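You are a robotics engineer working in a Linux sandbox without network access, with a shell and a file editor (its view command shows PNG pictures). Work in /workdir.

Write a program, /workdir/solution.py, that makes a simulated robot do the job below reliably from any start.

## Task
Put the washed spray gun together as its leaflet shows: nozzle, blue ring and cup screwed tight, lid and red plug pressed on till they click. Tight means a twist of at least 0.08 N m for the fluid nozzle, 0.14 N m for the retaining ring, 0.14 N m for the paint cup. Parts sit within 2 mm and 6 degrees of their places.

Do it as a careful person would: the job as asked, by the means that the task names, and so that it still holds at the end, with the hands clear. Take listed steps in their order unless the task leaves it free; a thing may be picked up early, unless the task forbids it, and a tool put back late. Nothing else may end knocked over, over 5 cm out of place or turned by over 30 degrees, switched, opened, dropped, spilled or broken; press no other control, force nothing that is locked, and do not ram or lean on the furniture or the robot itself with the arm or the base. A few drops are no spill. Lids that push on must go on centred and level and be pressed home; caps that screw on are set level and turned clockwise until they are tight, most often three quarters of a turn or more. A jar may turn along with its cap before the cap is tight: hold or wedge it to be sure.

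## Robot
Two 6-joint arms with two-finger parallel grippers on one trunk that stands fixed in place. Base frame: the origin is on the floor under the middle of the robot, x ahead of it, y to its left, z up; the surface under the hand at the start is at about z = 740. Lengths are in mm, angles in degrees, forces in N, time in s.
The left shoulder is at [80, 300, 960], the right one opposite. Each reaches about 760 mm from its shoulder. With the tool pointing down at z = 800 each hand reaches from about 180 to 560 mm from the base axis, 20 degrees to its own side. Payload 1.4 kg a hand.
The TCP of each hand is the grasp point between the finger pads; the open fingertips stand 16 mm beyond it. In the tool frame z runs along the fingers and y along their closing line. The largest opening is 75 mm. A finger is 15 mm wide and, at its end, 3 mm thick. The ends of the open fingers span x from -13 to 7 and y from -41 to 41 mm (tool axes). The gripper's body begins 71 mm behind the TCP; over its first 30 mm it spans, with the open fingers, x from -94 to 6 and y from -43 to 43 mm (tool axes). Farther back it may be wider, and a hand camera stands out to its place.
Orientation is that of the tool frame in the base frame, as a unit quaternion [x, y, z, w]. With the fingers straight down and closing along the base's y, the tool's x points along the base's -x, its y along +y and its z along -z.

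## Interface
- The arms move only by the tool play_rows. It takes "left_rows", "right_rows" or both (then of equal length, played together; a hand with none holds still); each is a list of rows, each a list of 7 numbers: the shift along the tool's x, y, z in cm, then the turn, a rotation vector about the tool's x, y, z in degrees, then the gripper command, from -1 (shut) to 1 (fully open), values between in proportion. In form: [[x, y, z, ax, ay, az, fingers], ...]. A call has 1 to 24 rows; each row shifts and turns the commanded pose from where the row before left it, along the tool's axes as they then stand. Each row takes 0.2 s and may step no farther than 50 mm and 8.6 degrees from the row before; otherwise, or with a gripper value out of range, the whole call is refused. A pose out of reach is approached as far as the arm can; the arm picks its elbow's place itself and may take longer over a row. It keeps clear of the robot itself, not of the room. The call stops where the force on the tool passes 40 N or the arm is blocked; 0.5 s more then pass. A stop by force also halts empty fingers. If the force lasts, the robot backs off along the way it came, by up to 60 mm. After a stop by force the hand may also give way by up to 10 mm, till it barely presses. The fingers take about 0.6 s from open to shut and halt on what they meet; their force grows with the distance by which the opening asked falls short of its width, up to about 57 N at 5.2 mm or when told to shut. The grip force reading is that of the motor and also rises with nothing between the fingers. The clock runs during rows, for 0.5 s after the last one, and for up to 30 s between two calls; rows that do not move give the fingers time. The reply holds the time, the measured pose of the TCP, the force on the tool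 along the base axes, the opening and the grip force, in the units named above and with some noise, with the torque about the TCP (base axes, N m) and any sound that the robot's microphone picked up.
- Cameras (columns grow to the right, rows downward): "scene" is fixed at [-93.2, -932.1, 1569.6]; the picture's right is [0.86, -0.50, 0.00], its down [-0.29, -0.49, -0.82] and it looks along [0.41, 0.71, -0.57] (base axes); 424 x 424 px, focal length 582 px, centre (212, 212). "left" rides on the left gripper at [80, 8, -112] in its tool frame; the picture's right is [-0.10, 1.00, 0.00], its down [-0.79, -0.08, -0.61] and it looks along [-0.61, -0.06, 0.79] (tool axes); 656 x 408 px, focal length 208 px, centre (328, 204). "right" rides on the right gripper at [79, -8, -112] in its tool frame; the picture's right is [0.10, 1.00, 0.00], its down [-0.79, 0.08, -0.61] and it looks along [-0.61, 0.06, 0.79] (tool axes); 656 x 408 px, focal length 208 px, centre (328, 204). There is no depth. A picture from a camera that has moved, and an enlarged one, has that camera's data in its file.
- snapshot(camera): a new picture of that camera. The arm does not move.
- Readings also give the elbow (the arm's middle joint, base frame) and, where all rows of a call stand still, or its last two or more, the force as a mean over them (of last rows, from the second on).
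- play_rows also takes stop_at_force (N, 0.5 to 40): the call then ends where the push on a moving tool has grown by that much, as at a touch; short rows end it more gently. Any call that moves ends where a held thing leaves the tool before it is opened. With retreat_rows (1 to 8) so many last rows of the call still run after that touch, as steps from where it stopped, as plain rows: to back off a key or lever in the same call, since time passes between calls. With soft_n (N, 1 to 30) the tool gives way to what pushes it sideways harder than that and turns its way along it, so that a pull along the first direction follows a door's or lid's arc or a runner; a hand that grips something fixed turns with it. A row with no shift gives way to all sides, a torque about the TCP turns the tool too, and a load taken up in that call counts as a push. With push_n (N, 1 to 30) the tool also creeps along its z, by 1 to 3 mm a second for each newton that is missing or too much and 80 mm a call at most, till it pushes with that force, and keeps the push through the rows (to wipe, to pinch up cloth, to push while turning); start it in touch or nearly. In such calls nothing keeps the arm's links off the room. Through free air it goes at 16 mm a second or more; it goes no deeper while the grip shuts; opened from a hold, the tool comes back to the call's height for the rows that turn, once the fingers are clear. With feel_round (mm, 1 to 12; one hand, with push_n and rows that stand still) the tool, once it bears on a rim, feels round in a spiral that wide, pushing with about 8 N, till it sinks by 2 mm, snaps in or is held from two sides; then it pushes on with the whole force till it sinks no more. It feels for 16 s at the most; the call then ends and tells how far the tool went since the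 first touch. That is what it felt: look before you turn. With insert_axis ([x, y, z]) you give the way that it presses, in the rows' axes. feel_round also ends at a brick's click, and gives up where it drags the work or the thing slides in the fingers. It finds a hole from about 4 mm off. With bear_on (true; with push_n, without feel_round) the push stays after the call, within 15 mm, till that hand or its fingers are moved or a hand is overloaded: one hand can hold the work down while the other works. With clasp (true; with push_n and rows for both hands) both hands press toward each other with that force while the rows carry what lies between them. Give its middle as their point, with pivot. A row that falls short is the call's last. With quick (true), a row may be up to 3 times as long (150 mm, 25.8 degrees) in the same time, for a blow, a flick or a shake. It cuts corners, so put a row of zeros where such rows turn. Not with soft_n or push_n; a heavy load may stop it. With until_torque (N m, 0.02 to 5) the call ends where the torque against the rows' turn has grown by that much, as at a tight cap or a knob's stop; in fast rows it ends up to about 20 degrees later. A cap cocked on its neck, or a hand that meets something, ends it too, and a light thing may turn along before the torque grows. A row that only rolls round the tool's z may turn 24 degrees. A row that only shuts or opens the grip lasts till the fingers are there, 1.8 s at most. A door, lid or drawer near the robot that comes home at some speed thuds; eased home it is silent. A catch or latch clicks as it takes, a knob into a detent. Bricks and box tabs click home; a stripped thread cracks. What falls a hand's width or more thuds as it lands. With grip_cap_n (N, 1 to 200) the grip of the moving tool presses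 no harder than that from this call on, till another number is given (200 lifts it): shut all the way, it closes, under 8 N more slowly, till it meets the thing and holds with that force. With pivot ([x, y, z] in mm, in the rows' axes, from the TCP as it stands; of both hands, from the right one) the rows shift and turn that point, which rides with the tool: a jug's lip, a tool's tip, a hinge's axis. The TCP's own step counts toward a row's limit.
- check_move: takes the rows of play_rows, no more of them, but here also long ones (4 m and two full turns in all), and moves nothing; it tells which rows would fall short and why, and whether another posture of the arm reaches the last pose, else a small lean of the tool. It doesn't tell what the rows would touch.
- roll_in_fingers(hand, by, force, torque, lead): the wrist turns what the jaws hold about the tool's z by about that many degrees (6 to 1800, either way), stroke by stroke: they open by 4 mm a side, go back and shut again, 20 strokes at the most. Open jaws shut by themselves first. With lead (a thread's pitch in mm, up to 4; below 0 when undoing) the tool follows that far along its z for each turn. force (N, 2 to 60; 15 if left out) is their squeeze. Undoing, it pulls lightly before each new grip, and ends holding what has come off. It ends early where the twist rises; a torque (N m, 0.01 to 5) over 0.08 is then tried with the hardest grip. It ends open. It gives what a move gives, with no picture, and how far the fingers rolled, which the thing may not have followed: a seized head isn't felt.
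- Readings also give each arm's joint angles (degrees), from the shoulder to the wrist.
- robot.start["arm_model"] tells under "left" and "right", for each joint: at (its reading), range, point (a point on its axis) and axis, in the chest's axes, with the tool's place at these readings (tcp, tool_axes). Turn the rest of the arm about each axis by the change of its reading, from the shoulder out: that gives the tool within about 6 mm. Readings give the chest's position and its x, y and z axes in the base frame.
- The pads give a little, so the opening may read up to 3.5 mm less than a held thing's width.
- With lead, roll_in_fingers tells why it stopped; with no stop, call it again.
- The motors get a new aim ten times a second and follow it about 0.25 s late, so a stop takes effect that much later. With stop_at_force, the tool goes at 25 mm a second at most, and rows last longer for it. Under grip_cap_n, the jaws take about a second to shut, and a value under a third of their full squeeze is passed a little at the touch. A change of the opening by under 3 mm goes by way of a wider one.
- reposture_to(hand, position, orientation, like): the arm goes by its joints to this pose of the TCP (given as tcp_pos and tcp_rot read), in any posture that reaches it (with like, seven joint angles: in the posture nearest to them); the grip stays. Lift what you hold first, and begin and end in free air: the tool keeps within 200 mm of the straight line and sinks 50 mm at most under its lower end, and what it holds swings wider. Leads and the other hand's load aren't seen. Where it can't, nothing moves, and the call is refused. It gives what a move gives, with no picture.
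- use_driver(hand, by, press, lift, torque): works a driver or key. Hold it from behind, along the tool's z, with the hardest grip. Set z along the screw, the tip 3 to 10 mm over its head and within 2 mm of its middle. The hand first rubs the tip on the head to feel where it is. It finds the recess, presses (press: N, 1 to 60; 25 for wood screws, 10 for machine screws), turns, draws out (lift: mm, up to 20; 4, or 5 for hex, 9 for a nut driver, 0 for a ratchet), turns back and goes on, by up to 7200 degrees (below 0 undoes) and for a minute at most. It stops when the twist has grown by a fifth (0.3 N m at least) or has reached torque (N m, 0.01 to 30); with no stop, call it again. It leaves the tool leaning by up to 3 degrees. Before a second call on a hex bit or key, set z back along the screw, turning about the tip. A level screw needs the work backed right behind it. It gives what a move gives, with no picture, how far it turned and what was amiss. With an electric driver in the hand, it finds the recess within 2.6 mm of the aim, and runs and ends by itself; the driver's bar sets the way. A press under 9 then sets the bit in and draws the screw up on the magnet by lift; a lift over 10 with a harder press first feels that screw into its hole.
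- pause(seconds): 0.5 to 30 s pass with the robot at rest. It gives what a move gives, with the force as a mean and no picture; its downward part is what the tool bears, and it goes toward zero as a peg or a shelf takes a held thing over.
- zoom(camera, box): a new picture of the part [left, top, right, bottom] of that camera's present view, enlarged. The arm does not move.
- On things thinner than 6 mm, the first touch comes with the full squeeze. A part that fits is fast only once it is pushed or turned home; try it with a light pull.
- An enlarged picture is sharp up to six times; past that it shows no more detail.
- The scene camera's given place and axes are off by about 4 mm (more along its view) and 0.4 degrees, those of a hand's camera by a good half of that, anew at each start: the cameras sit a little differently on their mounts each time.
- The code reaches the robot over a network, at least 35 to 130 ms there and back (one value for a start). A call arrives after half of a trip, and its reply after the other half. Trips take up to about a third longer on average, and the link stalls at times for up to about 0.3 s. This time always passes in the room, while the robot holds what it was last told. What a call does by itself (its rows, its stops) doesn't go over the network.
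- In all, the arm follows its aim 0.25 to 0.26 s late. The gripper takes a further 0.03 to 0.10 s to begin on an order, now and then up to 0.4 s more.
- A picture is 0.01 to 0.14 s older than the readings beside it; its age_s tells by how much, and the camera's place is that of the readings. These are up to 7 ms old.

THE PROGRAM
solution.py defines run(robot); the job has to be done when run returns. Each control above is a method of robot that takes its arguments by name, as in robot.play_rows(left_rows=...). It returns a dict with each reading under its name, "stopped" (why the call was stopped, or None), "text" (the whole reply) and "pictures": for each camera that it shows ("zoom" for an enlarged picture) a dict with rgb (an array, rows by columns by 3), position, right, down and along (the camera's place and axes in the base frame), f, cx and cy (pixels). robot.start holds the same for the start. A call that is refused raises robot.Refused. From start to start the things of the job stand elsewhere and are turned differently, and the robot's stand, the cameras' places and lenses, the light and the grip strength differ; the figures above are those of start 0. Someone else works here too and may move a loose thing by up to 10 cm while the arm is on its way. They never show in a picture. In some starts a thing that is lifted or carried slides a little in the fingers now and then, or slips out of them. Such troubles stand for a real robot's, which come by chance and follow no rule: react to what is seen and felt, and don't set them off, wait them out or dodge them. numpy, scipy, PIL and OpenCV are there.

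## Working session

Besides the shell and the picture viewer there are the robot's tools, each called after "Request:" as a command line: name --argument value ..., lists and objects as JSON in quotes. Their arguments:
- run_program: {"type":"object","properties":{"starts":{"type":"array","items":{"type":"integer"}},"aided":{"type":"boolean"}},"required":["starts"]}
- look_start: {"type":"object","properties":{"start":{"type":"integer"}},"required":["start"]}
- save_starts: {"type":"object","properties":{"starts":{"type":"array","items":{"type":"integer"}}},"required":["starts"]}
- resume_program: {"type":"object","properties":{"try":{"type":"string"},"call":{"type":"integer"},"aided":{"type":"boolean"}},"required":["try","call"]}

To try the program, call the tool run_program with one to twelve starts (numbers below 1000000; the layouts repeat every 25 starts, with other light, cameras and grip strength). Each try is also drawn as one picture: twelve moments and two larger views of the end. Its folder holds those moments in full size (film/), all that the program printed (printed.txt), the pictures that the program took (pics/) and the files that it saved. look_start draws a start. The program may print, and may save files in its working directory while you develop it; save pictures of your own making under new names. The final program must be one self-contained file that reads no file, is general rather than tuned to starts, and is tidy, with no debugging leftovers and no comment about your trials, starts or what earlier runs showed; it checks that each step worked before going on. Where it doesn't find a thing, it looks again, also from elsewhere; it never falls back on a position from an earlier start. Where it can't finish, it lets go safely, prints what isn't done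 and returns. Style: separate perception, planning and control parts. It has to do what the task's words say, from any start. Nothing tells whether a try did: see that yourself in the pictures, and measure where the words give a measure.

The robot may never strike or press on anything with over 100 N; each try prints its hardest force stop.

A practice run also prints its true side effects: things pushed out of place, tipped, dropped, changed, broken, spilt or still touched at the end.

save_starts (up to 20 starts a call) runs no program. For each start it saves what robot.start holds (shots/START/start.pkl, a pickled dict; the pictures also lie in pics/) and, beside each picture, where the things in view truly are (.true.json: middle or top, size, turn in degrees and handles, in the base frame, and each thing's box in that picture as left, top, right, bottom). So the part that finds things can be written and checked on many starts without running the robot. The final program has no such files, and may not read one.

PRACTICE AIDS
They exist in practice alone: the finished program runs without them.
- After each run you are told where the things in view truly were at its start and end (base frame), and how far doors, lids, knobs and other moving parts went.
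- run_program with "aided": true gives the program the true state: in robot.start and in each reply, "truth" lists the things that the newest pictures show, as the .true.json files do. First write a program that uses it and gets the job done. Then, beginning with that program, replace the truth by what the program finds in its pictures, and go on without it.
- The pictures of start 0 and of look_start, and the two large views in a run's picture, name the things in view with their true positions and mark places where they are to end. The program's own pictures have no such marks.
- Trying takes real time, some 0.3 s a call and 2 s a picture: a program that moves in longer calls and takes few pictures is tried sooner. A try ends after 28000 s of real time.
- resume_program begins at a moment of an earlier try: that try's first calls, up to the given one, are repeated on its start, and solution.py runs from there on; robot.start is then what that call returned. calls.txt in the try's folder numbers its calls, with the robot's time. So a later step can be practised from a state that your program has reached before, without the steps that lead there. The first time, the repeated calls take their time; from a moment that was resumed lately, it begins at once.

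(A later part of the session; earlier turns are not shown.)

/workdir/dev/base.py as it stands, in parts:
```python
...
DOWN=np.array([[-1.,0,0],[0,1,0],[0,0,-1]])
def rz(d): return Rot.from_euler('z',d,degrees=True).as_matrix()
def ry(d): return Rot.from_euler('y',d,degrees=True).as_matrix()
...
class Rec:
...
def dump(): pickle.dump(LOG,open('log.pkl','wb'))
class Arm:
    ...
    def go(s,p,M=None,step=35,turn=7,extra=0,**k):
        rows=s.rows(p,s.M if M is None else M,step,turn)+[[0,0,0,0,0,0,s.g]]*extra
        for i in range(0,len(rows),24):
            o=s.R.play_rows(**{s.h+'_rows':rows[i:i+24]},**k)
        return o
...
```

Request:
run_program --starts '[1]' --aided true

```text
start 1: the program ran to its end; ended at 66 s after 76 calls; force stops 0; side effects: none; picture: runs/005_start1/film.png
truly, at the start (base frame, mm): head gasket middle [455.0, 142.0, 758.0], turned -90.0 degrees; air baffle middle [381.0, 163.0, 744.0], turned -104.0 degrees; air cap middle [569.0, 129.0, 757.0], turned -80.0 degrees; stick filter middle [535.0, -235.0, 765.0], turned -90.0 degrees; paint strainer middle [331.0, -219.0, 750.0], turned -86.0 degrees; fluid nozzle middle [511.0, 225.0, 751.0], turned -83.0 degrees; retaining ring middle [605.0, 232.0, 752.0], turned -81.0 degrees; paint cup middle [535.0, -290.0, 790.0], turned -90.0 degrees; cup lid middle [360.0, -335.0, 751.0], turned -95.0 degrees; vent plug middle [620.0, -225.0, 755.0], turned -90.0 degrees; holly diamond middle [500.0, 300.0, 746.0], turned -7.0 degrees; walnut diamond middle [495.0, 370.0, 746.0], turned 5.0 degrees; walnut diamond middle [610.0, 300.0, 746.0], turned 3.0 degrees; holly diamond middle [605.0, 370.0, 746.0], turned -4.0 degrees; padauk square middle [705.0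, 295.0, 746.0], turned -95.0 degrees; candle stand top middle [590.0, 545.0, 753.0], turned -90.0 degrees
truly, at the end (base frame, mm): head gasket middle [455.0, 142.0, 758.0], turned -90.0 degrees; air baffle middle [381.0, 163.0, 744.0], turned -104.0 degrees; air cap middle [569.0, 129.0, 757.0], turned -80.0 degrees; stick filter middle [535.0, -235.0, 765.0], turned -90.0 degrees; paint strainer middle [331.0, -219.0, 750.0], turned -86.0 degrees; fluid nozzle middle [511.0, 225.0, 751.0], turned -83.0 degrees; retaining ring middle [605.0, 232.0, 752.0], turned -81.0 degrees; paint cup middle [535.0, -290.0, 790.0], turned -90.0 degrees; cup lid middle [360.0, -335.0, 751.0], turned -95.0 degrees; vent plug middle [620.0, -225.0, 755.0], turned -90.0 degrees; holly diamond middle [500.0, 300.0, 746.0], turned -7.0 degrees; walnut diamond middle [610.0, 300.0, 746.0], turned 3.0 degrees; walnut diamond middle [495.0, 370.0, 746.0], turned 5.0 degrees; holly diamond middle [605.0, 370.0, 746.0], turned -4.0 degrees; padauk square middle [705.0, 295.0, 746.0], turned -95.0 degrees; padauk square middle [705.0, 373.0, 746.0], turned -88.0 degrees
500.   0. 957.] [453.4 139.3 954.9] [-46.6 139.3  -2.1] [-0.92 -1.95  0.23] [0.0, 0.9, -0.1] [20.1, 46.2, 0.0, 45.3, 86.4, 89.9, 20.4] 53.6
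2 -1 [500.   0. 956.] [453.6 139.  954.2] [-46.4 139.   -1.8] [-0.8  -1.95  0.23] [-4.9, 2.1, -1.2] [20.1, 46.3, 0.0, 45.3, 86.3, 89.9, 20.4] 54.5
2 -1 [500.   0. 955.] [450.6 139.3 950.9] [-49.4 139.3  -4.1] [-0.57 -1.15  0.23] [6.0, -2.5, 1.1] [20.2, 46.2, 0.0, 46.3, 86.3, 89.9, 20.4] 55.3
2 -1 [500.   0. 954.] [450.7 140.  950.4] [-49.3 140.   -3.6] [-0.46 -1.15  0.34] [3.6, -1.3, 2.1] [20.1, 46.2, 0.0, 46.3, 86.2, 89.9, 20.4] 56.1
2 -1 [500.   0. 953.] [449.6 141.1 948.9] [-50.4 141.1  -4.1] [-0.34 -0.69  0.34] [6.1, -2.3, 1.0] [20.1, 46.2, 0.0, 46.8, 86.2, 89.9, 20.4] 57.0
2 -1 [500.   0. 952.] [447.3 141.2 947.4] [-52.7 141.2  -4.6] [-0.34 -0.46  0.34] [5.5, -2.9, 1.6] [20.1, 45.8, 0.0, 48.0, 85.8, 89.9, 20.4] 57.8
2 -1 [500.   0. 951.] [447.2 141.2 947.4] [-52.8 141.2  -3.6] [-0.23 -0.34  0.34] [6.5, -1.9, 1.4] [20.1, 45.8, 0.0, 48.0, 85.8, 89.9, 20.4] 58.6
2 -1 [500.   0. 950.] [447.4 141.3 945.4] [-52.6 141.3  -4.6] [-0.23 -0.34  0.34] [5.9, -2.0, 2.4] [20.1, 45.8, 0.0, 48.4, 85.4, 89.9, 20.4] 59.5
2 -1 [500.   0. 949.] [447.4 141.3 945.4] [-52.6 141.3  -3.6] [-0.23 -0.34  0.34] [5.6, -2.1, 1.4] [20.1, 45.8, 0.0, 48.4, 85.4, 89.9, 20.4] 60.3
2 -1 [500.   0. 948.] [447.3 140.9 944. ] [-52.7 140.9  -4. ] [-0.23 -0.34  0.34] [5.9, -2.6, 1.1] [20.2, 45.7, 0.0, 48.9, 85.1, 89.9, 20.4] 61.1
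2 -1 [500.   0. 947.] [447.5 141.2 942.7] [-52.5 141.2  -4.3] [-0.34 -0.46  0.34] [4.4, -3.0, 1.7] [20.1, 45.6, 0.0, 49.3, 84.6, 89.9, 20.4] 62.0
2 -1 [500.   0. 946.] [447.7 140.8 941.7] [-52.3 140.8  -4.3] [-0.34 -0.46  0.34] [5.2, -2.1, 1.2] [20.2, 45.6, 0.0, 49.6, 84.3, 89.9, 20.4] 62.8
2 1 [500.   0. 947.] [449.9 141.3 945.1] [-50.1 141.3  -1.9] [-0.46 -0.92  0.34] [-7.1, 2.8, -2.2] [20.0, 45.7, 0.0, 48.6, 84.7, 89.9, 20.4] 63.7
2 1 [500.   0. 948.] [450.2 140.6 946. ] [-49.8 140.6  -2. ] [-0.46 -1.15  0.34] [-5.5, 2.7, -2.3] [20.1, 45.7, 0.0, 48.4, 84.8, 89.9, 20.4] 64.5
2 1 [500.   0. 949.] [450.1 141.3 947.1] [-49.9 141.3  -1.9] [-0.46 -1.03  0.23] [-8.3, 2.7, -3.5] [20.0, 45.8, 0.0, 48.0, 85.1, 89.9, 20.4] 65.4
2 1 [500.   0. 950.] [449.8 141.6 946.6] [-50.2 141.6  -3.4] [-0.46 -0.92  0.34] [4.2, -3.0, 0.9] [20.0, 45.7, 0.0, 48.2, 85.1, 89.9, 20.3] 66.2
left hand would fall short: row 1 (row 1: joint 4 at its end (1 is at the shoulder); short by 189.0 mm and 0.0 degrees; no clear posture reaches the last pose from here)
```

```bash
cd /workdir; d=$(ls -d runs/*|tail -1); ls $d; cat $d/printed.txt | cut -c1-200
```

```text
calls.txt
film
film.png
log.pkl
pics
printed.txt
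solution.py
t: 1.0
left_tcp_pos: [400.6, 299.3, 948.6]
left_tcp_rot: [0.003, 1.0, -0.002, -0.002]
left_force: [-0.6, 1.3, -2.2]
left_wrist_torque: [-0.03, -0.03, -0.05]
left_opening: 74.9
left_gripper_force: 0.0
left_joint angles: [0.1, 25.5, 0.0, 80.4, 74.3, 89.8, -0.3]
left_elbow: [194.0, 300.0, 1197.9]
right_tcp_pos: [399.8, -299.1, 884.5]
right_tcp_rot: [-0.003, 1.0, 0.003, 0.003]
right_force: [-0.2, -0.7, -0.6]
right_wrist_torque: [-0.03, -0.02, 0.01]
right_opening: 74.9
right_gripper_force: 0.0
right_joint angles: [0.1, 27.0, 0.0, 92.8, 59.7, 89.7, -0.2]
right_elbow: [199.9, -300.0, 1195.0]
left joints allow a turn about the tool's z of: [120.0, -120.0]
chest position: [-0.0, 0.0, 960.0]
chest axes: [[1.0, 0.0, 0.0], [0.0, 1.0, 0.0], [0.0, 0.0, 1.0]]
dict_keys(['stopped', 'text', 't', 'left_tcp_pos', 'left_tcp_rot', 'left_force', 'left_wrist_torque', 'left_opening', 'left_gripper_force', 'left_joint angles', 'left_elbow', 'right_tcp_pos', 'right_t
(array([ 0.6, -0.7, -1.4]), array([-0.23,  0.23, -0.34]))
t: 2.9
left_tcp_pos: [455.1, 139.5, 950.0]
left_tcp_rot: [0.003, 1.0, -0.006, 0.014]
left_force: [-5.9, 2.2, -1.8]
left_wrist_torque: [-0.05, -0.1, -0.05]
left_opening: 74.9
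left_gripper_force: 0.0
left_joint angles: [20.0, 47.0, 0.0, 44.9, 86.3, 89.9, 19.7]
left_elbow: [259.9, 227.1, 1140.0]
left hand out of reach, approached as far as the arm can: row 6 (row 6: joint 4 at its end (1 is at the shoulder); short by 22.0 mm and 0.0 degrees)
right_tcp_pos: [399.8, -299.3, 884.5]
right_tcp_rot: [-0.003, 1.0, 0.003, 0.003]
right_force: [0.8, -0.7, 1.3]
right_wrist_torque: [0.0, 0.01, 0.0]
right_opening: 74.9
right_gripper_force: 0.0
right_joint angles: [0.0, 27.0, 0.0, 92.8, 59.7, 89.7, -0.2]
right_elbow: [199.9, -300.0, 1195.0]
left joints allow a turn about the tool's z of: [140.0, -100.0]
chest position: [-0.0, 0.0, 960.0]
chest axes: [[1.0, 0.0, 0.0], [0.0, 1.0, 0.0], [0.0, 0.0, 1.0]]
(array([-44.9, 139.5,   0. ]), array([-0.69, -1.6 , -0.34]))
(array([-44.9, 139.4,  -0.1]), array([-0.69, -1.6 , -0.34]))
0 1 [501.   0. 950.] [458.1 138.6 949.7] [-42.9 138.6  -0.3] [-0.92 -1.95 -0.34] [0.9, -0.4, 0.6] [20.0, 47.6, 0.0, 44.0, 86.2, 89.9, 19.7] 6.3
0 1 [502.   0. 950.] [458.7 138.6 949.2] [-43.3 138.6  -0.8] [-0.92 -1.95 -0.34] [-6.0, 3.0, -2.5] [20.0, 47.7, 0.0, 43.9, 86.2, 89.9, 19.8] 7.1
0 1 [503.   0. 950.] [460.4 138.3 947.9] [-42.6 138.3  -2.1] [-0.92 -2.06 -0.23] [-7.9, 2.2, -2.8] [20.0, 48.1, 0.0, 43.4, 86.2, 89.9, 19.7] 8.1
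0 1 [504.   0. 950.] [462.8 138.  947.6] [-41.2 138.   -2.4] [-1.03 -2.41 -0.23] [-7.9, 3.7, -3.5] [19.9, 48.5, 0.0, 42.7, 86.1, 89.9, 19.7] 8.9
0 1 [505.   0. 950.] [462.8 137.9 947.7] [-42.2 137.9  -2.3] [-1.03 -2.52 -0.23] [-7.0, 1.7, -3.0] [19.9, 48.5, 0.0, 42.7, 86.1, 89.9, 19.7] 9.8
0 1 [506.   0. 950.] [466.5 136.3 946.3] [-39.5 136.3  -3.7] [-1.26 -2.86 -0.23] [-8.3, 2.2, -4.2] [20.0, 49.3, 0.0, 41.5, 86.0, 89.9, 19.7] 10.6
0 1 [507.   0. 950.] [466.6 136.3 946.4] [-40.4 136.3  -3.6] [-1.26 -2.86 -0.23] [-6.3, 3.1, -3.2] [20.0, 49.3, 0.0, 41.5, 86.0, 89.9, 19.7] 11.4
0 1 [508.   0. 950.] [464.9 137.5 945.4] [-43.1 137.5  -4.6] [-1.03 -2.52 -0.23] [7.8, -3.9, 0.2] [19.9, 49.1, 0.0, 42.1, 86.0, 89.9, 19.7] 12.5
0 -1 [507.   0. 950.] [460.1 139.  945.2] [-46.9 139.   -4.8] [-0.8  -1.83 -0.23] [8.3, -2.8, 1.7] [19.9, 48.3, 0.0, 43.7, 86.1, 89.9, 19.7] 13.3
0 -1 [506.   0. 950.] [457.9 139.6 945.6] [-48.1 139.6  -4.4] [-0.57 -1.49 -0.23] [5.9, -3.1, 0.8] [19.9, 48.0, 0.0, 44.3, 86.1, 89.9, 19.7] 14.1
0 -1 [505.   0. 950.] [456.  140.2 945.8] [-49.  140.2  -4.2] [-0.57 -1.26 -0.23] [6.6, -2.2, 1.0] [19.9, 47.6, 0.0, 44.9, 86.1, 89.9, 19.7] 15.0
0 -1 [504.   0. 950.] [454.5 140.2 945.5] [-49.5 140.2  -4.5] [-0.46 -1.03 -0.23] [7.8, -1.6, 1.7] [20.0, 47.4, 0.0, 45.4, 86.0, 89.9, 19.8] 15.8
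0 -1 [503.   0. 950.] [452.3 141.  945.9] [-50.7 141.   -4.1] [-0.46 -0.8  -0.34] [6.5, -2.7, 1.6] [20.0, 47.0, 0.0, 46.1, 86.1, 89.9, 19.8] 16.6
0 -1 [502.   0. 950.] [450.3 141.3 945.8] [-51.7 141.3  -4.2] [-0.34 -0.57 -0.34] [6.2, -2.8, 1.5] [20.0, 46.4, 0.0, 47.2, 85.7, 89.9, 19.8] 17.5
0 -1 [501.   0. 950.] [449.1 141.6 946.7] [-51.9 141.6  -3.3] [-0.34 -0.57 -0.34] [5.7, -2.5, 2.8] [20.1, 46.1, 0.0, 47.6, 85.7, 89.9, 19.8] 18.4
0 -1 [500.   0. 950.] [448.2 142.  946.8] [-51.8 142.   -3.2] [-0.34 -0.57 -0.34] [7.1, -2.3, 1.4] [20.1, 45.6, 0.0, 48.4, 85.3, 89.9, 19.8] 19.2
0 -1 [499.   0. 950.] [447.9 141.9 946.5] [-51.1 141.9  -3.5] [-0.34 -0.57 -0.34] [6.8, -2.1, 0.9] [20.1, 45.5, 0.0, 48.6, 85.2, 89.9, 19.8] 20.0
0 -1 [498.   0. 950.] [446.1 140.9 946.5] [-51.9 140.9  -3.5] [-0.34 -0.69 -0.34] [6.7, -1.3, 2.0] [20.3, 44.9, 0.0, 49.6, 84.7, 89.9, 19.9] 20.9
0 -1 [497.   0. 950.] [446.  141.5 948.1] [-51.  141.5  -1.9] [-0.46 -0.8  -0.11] [-5.5, 2.8, -2.2] [20.2, 44.7, 0.0, 49.7, 84.7, 89.9, 20.1] 21.7
0 -1 [496.   0. 950.] [444.5 141.5 945.9] [-51.5 141.5  -4.1] [-0.34 -0.46 -0.11] [4.9, -1.6, 2.5] [20.3, 44.6, 0.0, 50.3, 84.5, 89.9, 20.1] 22.5
0 1 [497.   0. 950.] [446.5 140.8 947.8] [-50.5 140.8  -2.2] [-0.57 -1.03 -0.11] [-5.2, 2.7, -2.1] [20.2, 44.7, 0.0, 49.7, 84.6, 89.9, 20.1] 23.4
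0 1 [498.   0. 950.] [447.8 141.  948.4] [-50.2 141.   -1.6] [-0.57 -1.03 -0.11] [-5.9, 2.8, -1.3] [20.2, 45.0, 0.0, 49.0, 84.8, 89.9, 20.1] 24.2
0 1 [499.   0. 950.] [448.7 141.  947.8] [-50.3 141.   -2.2] [-0.46 -1.15  0.  ] [-5.8, 2.8, -1.8] [20.2, 45.3, 0.0, 48.6, 84.9, 89.9, 20.1] 25.0
0 1 [500.   0. 950.] [449.9 141.3 948.5] [-50.1 141.3  -1.5] [-0.46 -1.03  0.11] [-6.3, 2.1, -2.0] [20.0, 45.7, 0.0, 47.7, 85.4, 89.9, 20.1] 25.9
1 1 [500.   1. 950.] [450.  142.7 948.2] [-50.  141.7  -1.8] [-0.46 -0.92  0.23] [-6.0, 1.2, -2.4] [19.9, 45.7, 0.0, 47.8, 85.4, 89.9, 20.1] 26.7
1 1 [500.   2. 950.] [450.1 143.2 948.4] [-49.9 141.2  -1.6] [-0.46 -0.92  0.34] [-4.2, 0.8, -2.1] [19.8, 45.7, 0.0, 47.8, 85.5, 89.9, 20.1] 27.5
1 1 [500.   3. 950.] [449.7 144.1 947.8] [-50.3 141.1  -2.2] [-0.34 -0.69  0.34] [-5.2, 1.1, -2.4] [19.7, 45.7, 0.0, 47.9, 85.6, 89.9, 20.0] 28.4
1 1 [500.   4. 950.] [448.2 145.6 946.1] [-51.8 141.6  -3.9] [-0.34 -0.46  0.46] [4.7, -2.4, 0.3] [19.6, 45.5, 0.0, 48.7, 85.3, 89.9, 20.0] 29.2
1 1 [500.   5. 950.] [448.3 145.6 945.9] [-51.7 140.6  -4.1] [-0.34 -0.46  0.46] [3.9, -2.3, 0.2] [19.6, 45.6, 0.0, 48.7, 85.3, 89.9, 20.0] 30.1
1 1 [500.   6. 950.] [447.8 146.2 945.7] [-52.2 140.2  -4.3] [-0.34 -0.46  0.46] [4.3, -2.6, 0.2] [19.5, 45.3, 0.0, 49.3, 85.1, 89.9, 20.0] 30.9
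1 1 [500.   7. 950.] [447.8 147.7 945.7] [-52.2 140.7  -4.3] [-0.34 -0.46  0.46] [5.4, -1.7, 2.2] [19.3, 45.0, 0.0, 49.7, 84.8, 89.9, 19.8] 31.9
1 1 [500.   8. 950.] [447.6 149.1 945.8] [-52.4 141.1  -4.2] [-0.34 -0.46  0.46] [5.4, -2.6, 1.9] [19.2, 44.8, 0.0, 50.0, 84.7, 89.9, 19.6] 32.7
1 -1 [500.   7. 950.] [447.4 148.6 945.7] [-52.6 141.6  -4.3] [-0.34 -0.34  0.34] [0.8, -0.9, -1.3] [19.3, 44.8, 0.0, 50.0, 84.7, 89.9, 19.6] 33.5
1 -1 [500.   6. 950.] [448.7 146.9 947.3] [-51.3 140.9  -2.7] [-0.34 -0.8   0.23] [-3.5, 1.6, -1.3] [19.4, 44.9, 0.0, 49.5, 84.7, 89.9, 19.6] 34.4
1 -1 [500.   5. 950.] [448.7 146.8 947.3] [-51.3 141.8  -2.7] [-0.34 -0.8   0.23] [0.9, 0.9, 1.0] [19.4, 44.9, 0.0, 49.5, 84.7, 89.9, 19.6] 35.2
1 -1 [500.   4. 950.] [448.8 145.  947.1] [-51.2 141.   -2.9] [-0.46 -0.92  0.  ] [-5.0, 2.3, -1.9] [19.7, 45.1, 0.0, 49.2, 84.7, 89.9, 19.7] 36.0
1 -1 [500.   3. 950.] [448.8 144.2 946.9] [-51.2 141.2  -3.1] [-0.46 -0.92 -0.11] [-7.2, 2.5, -1.6] [19.7, 45.1, 0.0, 49.2, 84.7, 89.9, 19.7] 36.9
1 -1 [500.   2. 950.] [448.6 143.5 946.8] [-51.4 141.5  -3.2] [-0.46 -0.92 -0.11] [-6.3, 3.4, -2.0] [19.9, 45.1, 0.0, 49.1, 84.7, 89.9, 19.7] 37.7
1 -1 [500.   1. 950.] [449.4 141.8 946.8] [-50.6 140.8  -3.2] [-0.46 -1.03 -0.11] [-5.6, 3.2, -1.4] [20.0, 45.5, 0.0, 48.6, 84.8, 89.9, 19.9] 38.6
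1 -1 [500.   0. 950.] [448.9 140.5 946.9] [-51.1 140.5  -3.1] [-0.46 -1.03 -0.11] [-1.1, 0.5, -0.6] [20.2, 45.5, 0.0, 48.6, 84.9, 89.9, 20.1] 39.4
1 -1 [500.  -1. 950.] [448.5 139.5 947. ] [-51.5 140.5  -3. ] [-0.46 -1.03 -0.11] [0.9, -0.3, -0.1] [20.4, 45.4, 0.0, 48.6, 84.9, 89.9, 20.2] 40.2
1 -1 [500.  -2. 950.] [448.5 139.4 947. ] [-51.5 141.4  -3. ] [-0.46 -1.03 -0.11] [0.5, 0.2, 0.7] [20.4, 45.4, 0.0, 48.6, 84.9, 89.9, 20.2] 41.1
1 -1 [500.  -3. 950.] [448.2 138.3 946.9] [-51.8 141.3  -3.1] [-0.46 -0.92 -0.11] [2.9, -0.4, 2.1] [20.5, 45.6, 0.0, 48.2, 85.1, 89.9, 20.3] 41.9
1 -1 [500.  -4. 950.] [447.8 137.  947.4] [-52.2 141.   -2.6] [-0.46 -0.92 -0.11] [-5.1, 1.6, -1.5] [20.6, 45.7, 0.0, 48.1, 85.2, 89.9, 20.5] 42.7
1 1 [500.  -3. 950.] [447.8 137.3 947.5] [-52.2 140.3  -2.5] [-0.46 -0.92 -0.11] [2.3, -1.3, 2.0] [20.6, 45.7, 0.0, 48.1, 85.2, 89.9, 20.5] 43.6
1 1 [500.  -2. 950.] [447.5 138.5 946.6] [-52.5 140.5  -3.4] [-0.34 -0.69  0.  ] [3.2, -2.4, 1.3] [20.5, 45.7, 0.0, 48.4, 85.2, 89.9, 20.5] 44.4
1 1 [500.  -1. 950.] [448.6 138.8 947.1] [-51.4 139.8  -2.9] [-0.46 -0.92  0.11] [-5.2, 2.0, -1.5] [20.4, 45.8, 0.0, 47.9, 85.3, 89.9, 20.4] 45.2
1 1 [500.   0. 950.] [448.8 139.3 947.3] [-51.2 139.3  -2.7] [-0.46 -0.92  0.11] [1.5, -1.5, 0.5] [20.3, 45.8, 0.0, 48.0, 85.3, 89.9, 20.4] 46.1
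2 1 [500.   0. 951.] [449.8 139.2 948.8] [-50.2 139.2  -2.2] [-0.46 -1.03  0.23] [-5.8, 2.4, -2.1] [20.3, 46.0, 0.0, 47.1, 85.8, 89.9, 20.4] 46.9
2 1 [500.   0. 952.] [449.6 140.3 949.3] [-50.4 140.3  -2.7] [-0.46 -0.92  0.23] [-3.7, 0.3, -1.0] [20.2, 46.0, 0.0, 47.1, 85.9, 89.9, 20.4] 47.8
2 1 [500.   0. 953.] [449.2 140.8 950.8] [-50.8 140.8  -2.2] [-0.46 -0.92  0.23] [-5.2, 1.3, -2.0] [20.1, 46.0, 0.0, 46.8, 86.2, 89.9, 20.4] 48.6
2 1 [500.   0. 954.] [449.6 140.1 951.5] [-50.4 140.1  -2.5] [-0.46 -1.03  0.23] [-3.8, 1.6, -2.5] [20.2, 46.0, 0.0, 46.6, 86.3, 89.9, 20.4] 49.5
2 1 [500.   0. 955.] [451.1 139.4 952.6] [-48.9 139.4  -2.4] [-0.69 -1.38  0.23] [-6.4, 1.8, -1.8] [20.2, 46.0, 0.0, 46.1, 86.3, 89.9, 20.4] 50.3
2 1 [500.   0. 956.] [452.2 139.8 953.8] [-47.8 139.8  -2.2] [-0.8  -1.72  0.23] [-5.7, 2.8, -3.0] [20.1, 46.1, 0.0, 45.8, 86.3, 89.9, 20.4] 51.1
2 1 [500.   0. 957.] [452.3 139.8 953.8] [-47.7 139.8  -3.2] [-0.8  -1.72  0.23] [-6.2, 1.1, -2.5] [20.1, 46.1, 0.0, 45.7, 86.3, 89.9, 20.4] 52.0
2 1 [500.   0. 958.] [453.6 139.2 954.9] [-46.4 139.2  -3.1] [-0.92 -1.95  0.23] [-6.5, 1.6, -3.7] [20.1, 46.2, 0.0, 45.3, 86.3, 89.9, 20.4] 52.8
2 -1 [500.   0. 957.] [453.4 139.3 954.9] [-46.6 139.3  -2.1] [-0.92 -1.95  0.23] [0.0, 0.9, -0.1] [20.1, 46.2, 0.0, 45.3, 86.4, 89.9, 20.4] 53.6
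2 -1 [500.   0. 956.] [453.6 139.  954.2] [-46.4 139.   -1.8] [-0.8  -1.95  0.23] [-4.9, 2.1, -1.2] [20.1, 46.3, 0.0, 45.3, 86.3, 89.9, 20.4] 54.5
2 -1 [500.   0. 955.] [450.6 139.3 950.9] [-49.4 139.3  -4.1] [-0.57 -1.15  0.23] [6.0, -2.5, 1.1] [20.2, 46.2, 0.0, 46.3, 86.3, 89.9, 20.4] 55.3
2 -1 [500.   0. 954.] [450.7 140.  950.4] [-49.3 140.   -3.6] [-0.46 -1.15  0.34] [3.6, -1.3, 2.1] [20.1, 46.2, 0.0, 46.3, 86.2, 89.9, 20.4] 56.1
2 -1 [500.   0. 953.] [449.6 141.1 948.9] [-50.4 141.1  -4.1] [-0.34 -0.69  0.34] [6.1, -2.3, 1.0] [20.1, 46.2, 0.0, 46.8, 86.2, 89.9, 20.4] 57.0
2 -1 [500.   0. 952.] [447.3 141.2 947.4] [-52.7 141.2  -4.6] [-0.34 -0.46  0.34] [5.5, -2.9, 1.6] [20.1, 45.8, 0.0, 48.0, 85.8, 89.9, 20.4] 57.8
2 -1 [500.   0. 951.] [447.2 141.2 947.4] [-52.8 141.2  -3.6] [-0.23 -0.34  0.34] [6.5, -1.9, 1.4] [20.1, 45.8, 0.0, 48.0, 85.8, 89.9, 20.4] 58.6
2 -1 [500.   0. 950.] [447.4 141.3 945.4] [-52.6 141.3  -4.6] [-0.23 -0.34  0.34] [5.9, -2.0, 2.4] [20.1, 45.8, 0.0, 48.4, 85.4, 89.9, 20.4] 59.5
2 -1 [500.   0. 949.] [447.4 141.3 945.4] [-52.6 141.3  -3.6] [-0.23 -0.34  0.34] [5.6, -2.1, 1.4] [20.1, 45.8, 0.0, 48.4, 85.4, 89.9, 20.4] 60.3
2 -1 [500.   0. 948.] [447.3 140.9 944. ] [-52.7 140.9  -4. ] [-0.23 -0.34  0.34] [5.9, -2.6, 1.1] [20.2, 45.7, 0.0, 48.9, 85.1, 89.9, 20.4] 61.1
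2 -1 [500.   0. 947.] [447.5 141.2 942.7] [-52.5 141.2  -4.3] [-0.34 -0.46  0.34] [4.4, -3.0, 1.7] [20.1, 45.6, 0.0, 49.3, 84.6, 89.9, 20.4] 62.0
2 -1 [500.   0. 946.] [447.7 140.8 941.7] [-52.3 140.8  -4.3] [-0.34 -0.46  0.34] [5.2, -2.1, 1.2] [20.2, 45.6, 0.0, 49.6, 84.3, 89.9, 20.4] 62.8
2 1 [500.   0. 947.] [449.9 141.3 945.1] [-50.1 141.3  -1.9] [-0.46 -0.92  0.34] [-7.1, 2.8, -2.2] [20.0, 45.7, 0.0, 48.6, 84.7, 89.9, 20.4] 63.7
2 1 [500.   0. 948.] [450.2 140.6 946. ] [-49.8 140.6  -2. ] [-0.46 -1.15  0.34] [-5.5, 2.7, -2.3] [20.1, 45.7, 0.0, 48.4, 84.8, 89.9, 20.4] 64.5
2 1 [500.   0. 949.] [450.1 141.3 947.1] [-49.9 141.3  -1.9] [-0.46 -1.03  0.23] [-8.3, 2.7, -3.5] [20.0, 45.8, 0.0, 48.0, 85.1, 89.9, 20.4] 65.4
2 1 [500.   0. 950.] [449.8 141.6 946.6] [-50.2 141.6  -3.4] [-0.46 -0.92  0.34] [4.2, -3.0, 0.9] [20.0, 45.7, 0.0, 48.2, 85.1, 89.9, 20.3] 66.2
left hand would fall short: row 1 (row 1: joint 4 at its end (1 is at the shoulder); short by 189.0 mm and 0.0 degrees; no clear posture reaches the last pose from here)
```

```bash
cd /workdir; cat > dev/kin.py <<'E'
import numpy as np
from scipy.spatial.transform import Rotation as Rot
def rodr(v):
    a=np.linalg.norm(v)
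    if a<1e-12: return np.eye(3)
    k=v/a; K=np.array([[0,-k[2],k[1]],[k[2],0,-k[0]],[-k[1],k[0],0]])
    return np.eye(3)+np.sin(a)*K+(1-np.cos(a))*K@K
J=[0,1,3,4,5,6]
class Kin:
    def __init__(s,start,h):
        m=start['arm_model'][h]; c=np.array(start['chest position'])
        s.at=np.array(m['at'])[J]; s.rng=np.array(m['range'])[J]; s.pt=np.array(m['point'])[J]+c; s.ax=np.array(m['axis'])[J]
        s.ax/=np.linalg.norm(s.ax,axis=1)[:,None]
        s.tcp=np.array(m['tcp'])+c; s.M=Rot.from_matrix(np.array(m['tool_axes']).T).as_matrix()
    def fk(s,q,jac=False):
        R=np.eye(3);t=np.zeros(3);A=[];P=[]
        for i in range(6):
            A.append(R@s.ax[i]);P.append(R@s.pt[i]+t)
            r=rodr(s.ax[i]*np.radians(q[i]-s.at[i]))
            t=t+R@(s.pt[i]-r@s.pt[i]);R=R@r
        p=R@s.tcp+t;M=R@s.M
        if jac:
            A=np.array(A);P=np.array(P)
            return p,M,np.vstack([np.cross(A,p-P).T*np.pi/180,A.T]),P
        return p,M
    def ik(s,p,M,q=None):
        q=s.at.copy() if q is None else np.array(q,float)
        for it in range(60):
            p0,M0,Jm,_=s.fk(q,True)
            e=np.r_[p-p0,Rot.from_matrix(M@M0.T).as_rotvec(degrees=True)]
            if np.abs(e).max()<1e-3: break
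            d=np.linalg.solve(Jm.T@Jm+1e-3*np.eye(6),Jm.T@e)
            q+=d*min(1,15/np.abs(d).max())
        return q,np.abs(e).max()
    def margin(s,q): return np.minimum(q-s.rng[:,0],s.rng[:,1]-q)
E
cat > /tmp/t.py <<'E'
import sys;sys.path.insert(0,'dev')
from base import *; from kin import *
import json
from PIL import Image
def ray(f,u,v):
    c=json.load(open(f)); d=np.array(c['along'])+np.array(c['right'])*(u-c['cx'])/c['f']+np.array(c['down'])*(v-c['cy'])/c['f']
    return np.array(c['position']),d/np.linalg.norm(d)
for nm,uv in dict(post=(1001-848,137),inlet=(1187-848,113)).items():
    o,d=ray('runs/003_start1/pics/009_zoom.json',*uv)
    print(nm,[o+d*(z-o[2])/d[2] for z in (820,850,880,910)])
E
python3 /tmp/t.py
```

```text
post [array([520.95, -82.69, 820.  ]), array([507.93, -76.22, 850.  ]), array([494.92, -69.76, 880.  ]), array([481.9 , -63.29, 910.  ])]
inlet [array([ 498.71, -160.26,  820.  ]), array([ 486.22, -151.96,  850.  ]), array([ 473.73, -143.66,  880.  ]), array([ 461.23, -135.37,  910.  ])]
```

View /workdir/runs/002_start0/pics/003_zoom.png

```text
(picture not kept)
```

```bash
cd /workdir; cat >> /tmp/t.py <<'E'
def tri(rs):
    A=sum(np.eye(3)-np.outer(d,d) for o,d in rs);b=sum((np.eye(3)-np.outer(d,d))@o for o,d in rs)
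    x=np.linalg.solve(A,b);return x,[np.linalg.norm(np.cross(x-o,d)) for o,d in rs]
print(tri([ray('runs/003_start1/pics/009_zoom.json',153,133),ray('runs/002_start0/pics/003_zoom.json',224,125)]))
st=pickle.load(open('shots/1/start.pkl','rb'))
for h in ('left','right'):
    K=Kin(st,h); sg=1 if h=='left' else -1
    for tgt in ([500,-70,870],[500,-70,900],[500,-160,850],[500,-160,900],[500,-160,940],[714,126,755],[651,167,755],[620,-225,760],[535,-290,850]):
        az=np.degrees(np.arctan2(tgt[1]-300*sg,tgt[0]-60))
        out=[]
        for yaw in (-100,-60,0,60,100):
            q,e=K.ik(np.array(tgt,float),rz(az+yaw)@DOWN)
            out.append(f'{q[3]:.0f}/{q[2]:.0f}' if e<.1 else 'x')
        print(h,tgt,round(az),out)
E
python3 /tmp/t.py
```

```text
post [array([520.95, -82.69, 820.  ]), array([507.93, -76.22, 850.  ]), array([494.92, -69.76, 880.  ]), array([481.9 , -63.29, 910.  ])]
inlet [array([ 498.71, -160.26,  820.  ]), array([ 486.22, -151.96,  850.  ]), array([ 473.73, -143.66,  880.  ]), array([ 461.23, -135.37,  910.  ])]
(array([471.67, -58.61, 931.3 ]), [np.float64(2.418188321965651), np.float64(2.4181883219657205)])
left [500, -70, 870] -40 ['x', 'x', 'x', 'x', 'x']
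left [500, -70, 900] -40 ['x', 'x', 'x', 'x', 'x']
left [500, -160, 850] -46 ['x', 'x', 'x', 'x', 'x']
left [500, -160, 900] -46 ['x', 'x', 'x', 'x', 'x']
left [500, -160, 940] -46 ['x', 'x', 'x', 'x', 'x']
left [714, 126, 755] -15 ['x', 'x', 'x', 'x', 'x']
left [651, 167, 755] -13 ['x', 'x', 'x', 'x', 'x']
left [620, -225, 760] -43 ['x', 'x', 'x', 'x', 'x']
left [535, -290, 850] -51 ['x', 'x', 'x', 'x', 'x']
right [500, -70, 870] 28 ['77/47', 'x', 'x', 'x', '77/47']
right [500, -70, 900] 28 ['84/39', 'x', 'x', 'x', '84/39']
right [500, -160, 850] 18 ['64/70', '71/55', '78/40', '71/55', '64/70']
right [500, -160, 900] 18 ['74/62', '82/44', 'x', '82/44', '74/62']
right [500, -160, 940] 18 ['84/51', '97/23', 'x', '97/22', '84/51']
right [714, 126, 755] 33 ['x', 'x', 'x', 'x', 'x']
right [651, 167, 755] 38 ['x', 'x', 'x', 'x', 'x']
right [620, -225, 760] 8 ['x', 'x', 'x', 'x', 'x']
right [535, -290, 850] 1 ['67/64', '75/46', '89/18', '75/46', '67/64']
```

```bash
cd /workdir; cat > dev/e2.py <<'E'
def pose(az,tilt,roll=0): return rz(az)@ry(-tilt)@DOWN@rz(roll)
HP=np.array([[0,0,16],[0,41,10],[0,-41,10],[80,0,-112],[100,0,-100],[-94,43,-71],[-94,-43,-71],[6,43,-71],[6,-43,-71],[-44,0,-150],[40,0,-120]],float)
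def clear(p,M):
    P=p+HP@M.T
    if P[:,2].min()<800: return False
    for lo,hi in (([410,-190,0],[535,130,965]),([485,-340,0],[585,-240,860]),([640,-400,0],[999,900,1100])):
        if ((P>lo)&(P<hi)).all(1).any(): return False
    return True
def run(robot):
    R=Rec(robot); rng=np.random.default_rng(1)
    R.snapshot(camera='scene')
    for h,sg in (('left',1),('right',-1)):
        A=Arm(R,h);K=Kin(robot.start,h); home=(A.p.copy(),A.M.copy()); q0=K.at.copy(); n=0
        while n<30:
            p=np.array([rng.uniform(280,600),sg*rng.uniform(20,350),rng.uniform(820,1020)])
            az=np.degrees(np.arctan2(p[1]-300*sg,p[0]-60))
            M=pose(az+rng.uniform(-40,40),rng.uniform(0,60),rng.uniform(-50,50))
            rv=Rot.from_matrix(A.M.T@M).as_rotvec(); ok=True;q=q0
            for t in np.linspace(0,1,15)[1:]:
                pp=A.p+t*(p-A.p);MM=A.M@rodr(rv*t)
                if not clear(pp,MM): ok=False;break
                q,e=K.ik(pp,MM,q)
                if e>.1 or K.margin(q).min()<6 or q[2]<25: ok=False;break
            if not ok: continue
            q0=q;n+=1
            o=A.go(p,M,extra=2)
            if o['stopped'] or 'reach' in o['text']: print(n,o['stopped'],o['text'])
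            R.snapshot(camera=h)
        A.go([300,sg*300,1000],pose(0,30));A.go([300,sg*400,900],pose(sg*20,10))
    R.snapshot(camera='scene')
    dump()
E
cat dev/base.py dev/kin.py dev/e2.py > solution.py
```

```text
(no output)
```

Request:
run_program --starts '[1]'

```text
start 1: the program ran to its end; ended at 184 s after 126 calls; force stops 0; side effects: none; picture: runs/006_start1/film.png
truly, at the start (base frame, mm): head gasket middle [455.0, 142.0, 758.0], turned -90.0 degrees; air baffle middle [381.0, 163.0, 744.0], turned -104.0 degrees; air cap middle [569.0, 129.0, 757.0], turned -80.0 degrees; stick filter middle [535.0, -235.0, 765.0], turned -90.0 degrees; paint strainer middle [331.0, -219.0, 750.0], turned -86.0 degrees; fluid nozzle middle [511.0, 225.0, 751.0], turned -83.0 degrees; retaining ring middle [605.0, 232.0, 752.0], turned -81.0 degrees; paint cup middle [535.0, -290.0, 790.0], turned -90.0 degrees; cup lid middle [360.0, -335.0, 751.0], turned -95.0 degrees; vent plug middle [620.0, -225.0, 755.0], turned -90.0 degrees; holly diamond middle [500.0, 300.0, 746.0], turned -7.0 degrees; walnut diamond middle [495.0, 370.0, 746.0], turned 5.0 degrees; walnut diamond middle [610.0, 300.0, 746.0], turned 3.0 degrees; holly diamond middle [605.0, 370.0, 746.0], turned -4.0 degrees; padauk square middle [705.0, 295.0, 746.0], turned -95.0 degrees; candle stand top middle [590.0, 545.0, 753.0], turned -90.0 degrees
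truly, at the end (base frame, mm): head gasket middle [455.0, 142.0, 758.0], turned -90.0 degrees; air baffle middle [381.0, 163.0, 744.0], turned -104.0 degrees; air cap middle [569.0, 129.0, 757.0], turned -80.0 degrees; stick filter middle [535.0, -235.0, 765.0], turned -90.0 degrees; paint strainer middle [331.0, -219.0, 750.0], turned -86.0 degrees; fluid nozzle middle [511.0, 225.0, 751.0], turned -83.0 degrees; retaining ring middle [605.0, 232.0, 752.0], turned -81.0 degrees; paint cup middle [535.0, -290.0, 790.0], turned -90.0 degrees; cup lid middle [360.0, -335.0, 751.0], turned -95.0 degrees; vent plug middle [620.0, -225.0, 755.0], turned -90.0 degrees; walnut diamond middle [495.0, 370.0, 746.0], turned 5.0 degrees; holly diamond middle [500.0, 300.0, 746.0], turned -7.0 degrees; holly diamond middle [605.0, 370.0, 746.0], turned -4.0 degrees; candle stand top middle [590.0, 545.0, 753.0], turned -90.0 degrees; walnut diamond middle [610.0, 300.0, 746.0], turned 3.0 degrees; holly diamond middle [500.0, 725.0, 746.0], turned -7.0 degrees
```

```bash
cd /workdir; d=$(ls -d runs/*|tail -1); head -c 1500 $d/printed.txt; cat > dev/mont.py <<'E'
import sys,glob
from PIL import Image,ImageDraw
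def mont(fs,cols,w,out='/tmp/m.png',lab=True):
    ims=[Image.open(f).convert('RGB') if isinstance(f,str) else Image.fromarray(f) for f in fs]
    h=max(int(w*i.size[1]/i.size[0]) for i in ims)
    W=Image.new('RGB',(w*cols,h*((len(ims)+cols-1)//cols)))
    for i,m in enumerate(ims):
        m=m.resize((w,int(w*m.size[1]/m.size[0])),Image.LANCZOS)
        if lab: ImageDraw.Draw(m).text((2,2),fs[i].split('/')[-1][:-4] if isinstance(fs[i],str) else str(i),fill=(255,255,0))
        W.paste(m,(w*(i%cols),h*(i//cols)))
    W.save(out)
if __name__=='__main__':
    mont(sys.argv[3:],int(sys.argv[1]),int(sys.argv[2]))
E
ls $d/pics/*.png | wc -l; python3 dev/mont.py 4 400 $(ls $d/pics/*.png | awk 'NR%4==0')
```

```text
65
```

View /tmp/m.png

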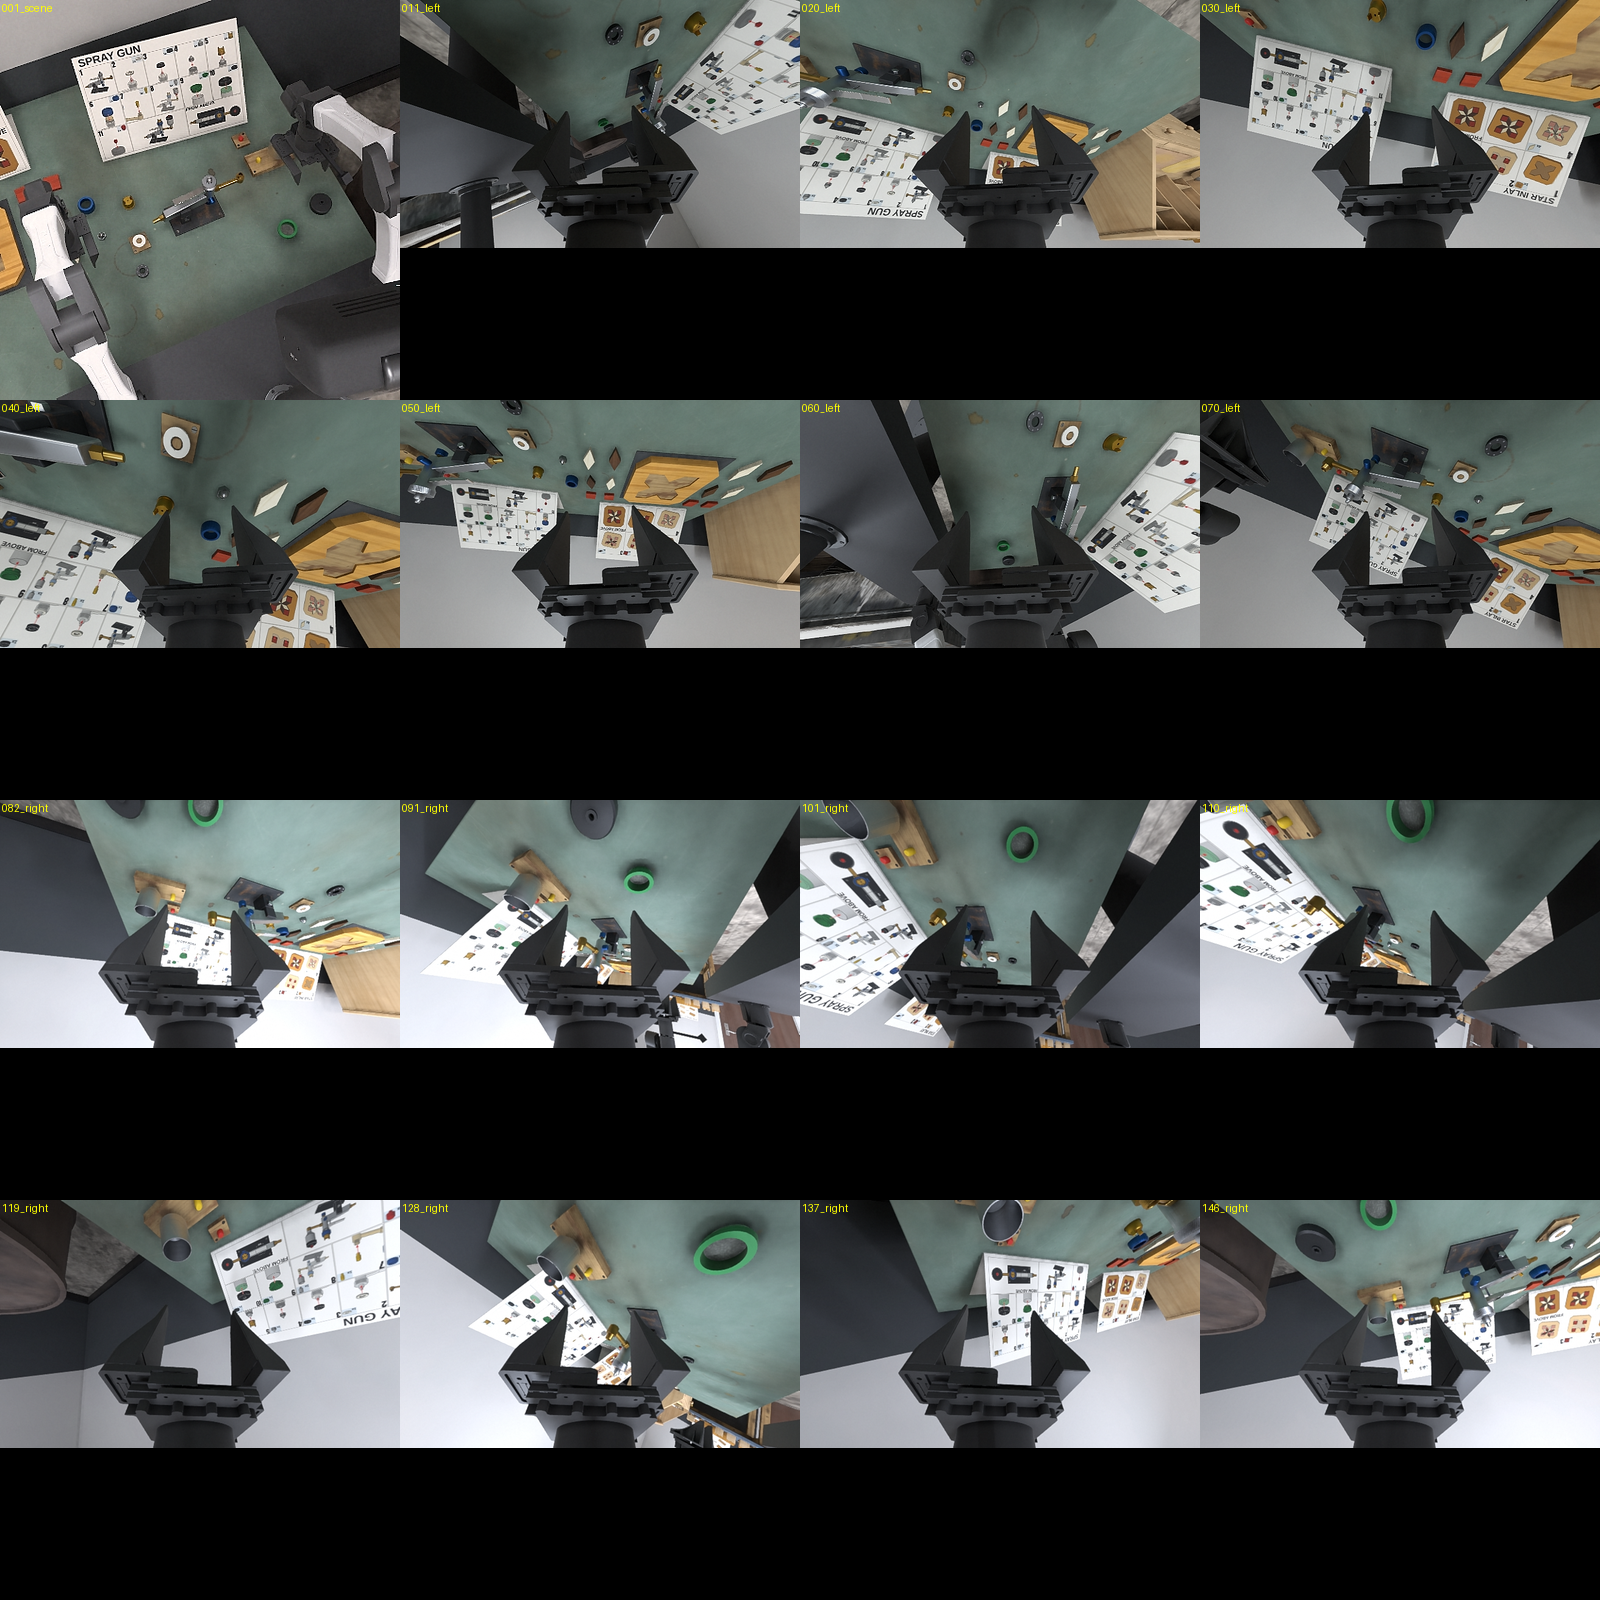

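```bash
cd /workdir; cat > dev/cam.py <<'E'
import json,glob,cv2,pickle,numpy as np
from PIL import Image
class Cam:
    def __init__(s,c,rgb=None):
        s.p=np.array(c['position'],float); M=np.array([c['right'],c['down'],c['along']],float).T
        u,_,vt=np.linalg.svd(M); s.M=u@vt; s.f=c['f'];s.cx=c['cx'];s.cy=c['cy'];s.rgb=rgb
    def proj(s,X):
        Y=(np.asarray(X,float)-s.p)@s.M
        return np.stack([s.f*Y[...,0]/Y[...,2]+s.cx-.5,s.f*Y[...,1]/Y[...,2]+s.cy-.5],-1),Y[...,2]
    def ray(s,uv):
        uv=np.asarray(uv,float)
        d=np.stack([(uv[...,0]+.5-s.cx)/s.f,(uv[...,1]+.5-s.cy)/s.f,np.ones(uv.shape[:-1])],-1)@s.M.T
        return d/np.linalg.norm(d,axis=-1,keepdims=True)
    def onz(s,uv,z):
        d=s.ray(uv); return s.p+d*((z-s.p[2])/d[...,2])[...,None]
def load(f):
    f=f.rsplit('.',1)[0]
    return Cam(json.load(open(f+'.json')),np.array(Image.open(f+'.png').convert('RGB')))
E
cat > /tmp/t.py <<'E'
import sys;sys.path.insert(0,'dev')
from base import *; from cam import *
c=load('runs/003_start1/pics/001_zoom.png')
d=c.ray([[8,131],[382,41],[409,279],[80,366]])
# parallelogram
A=np.array([d[0],-d[1],d[2],-d[3]]).T; k=np.linalg.svd(A)[2][-1]; k*=np.sign(k[0])
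P=d*k[:,None]; P=c.p+P*(742-c.p[2])/P[2:,2].mean(); print(P)
L=pickle.load(open('runs/006_start1/log.pkl','rb')); print([ (n,list(o['pictures'])) for n,k,o in L[:4]]); print(L[2][2].keys())
E
python3 /tmp/t.py; ls runs/006_start1/pics | head -12
```

```text
[[ 875.8   127.17 1001.53]
 [ 822.33 -291.82 1002.08]
 [ 668.79 -273.12  742.28]
 [ 722.26  145.87  741.72]]
[('snapshot', ['scene']), ('play_rows', []), ('snapshot', ['left']), ('play_rows', [])]
dict_keys(['stopped', 'text', 'taken', 'pictures'])
000_left.json
000_left.png
000_right.json
000_right.png
000_scene.json
000_scene.png
001_scene.json
001_scene.png
003_left.json
003_left.png
006_left.json
006_left.png
```

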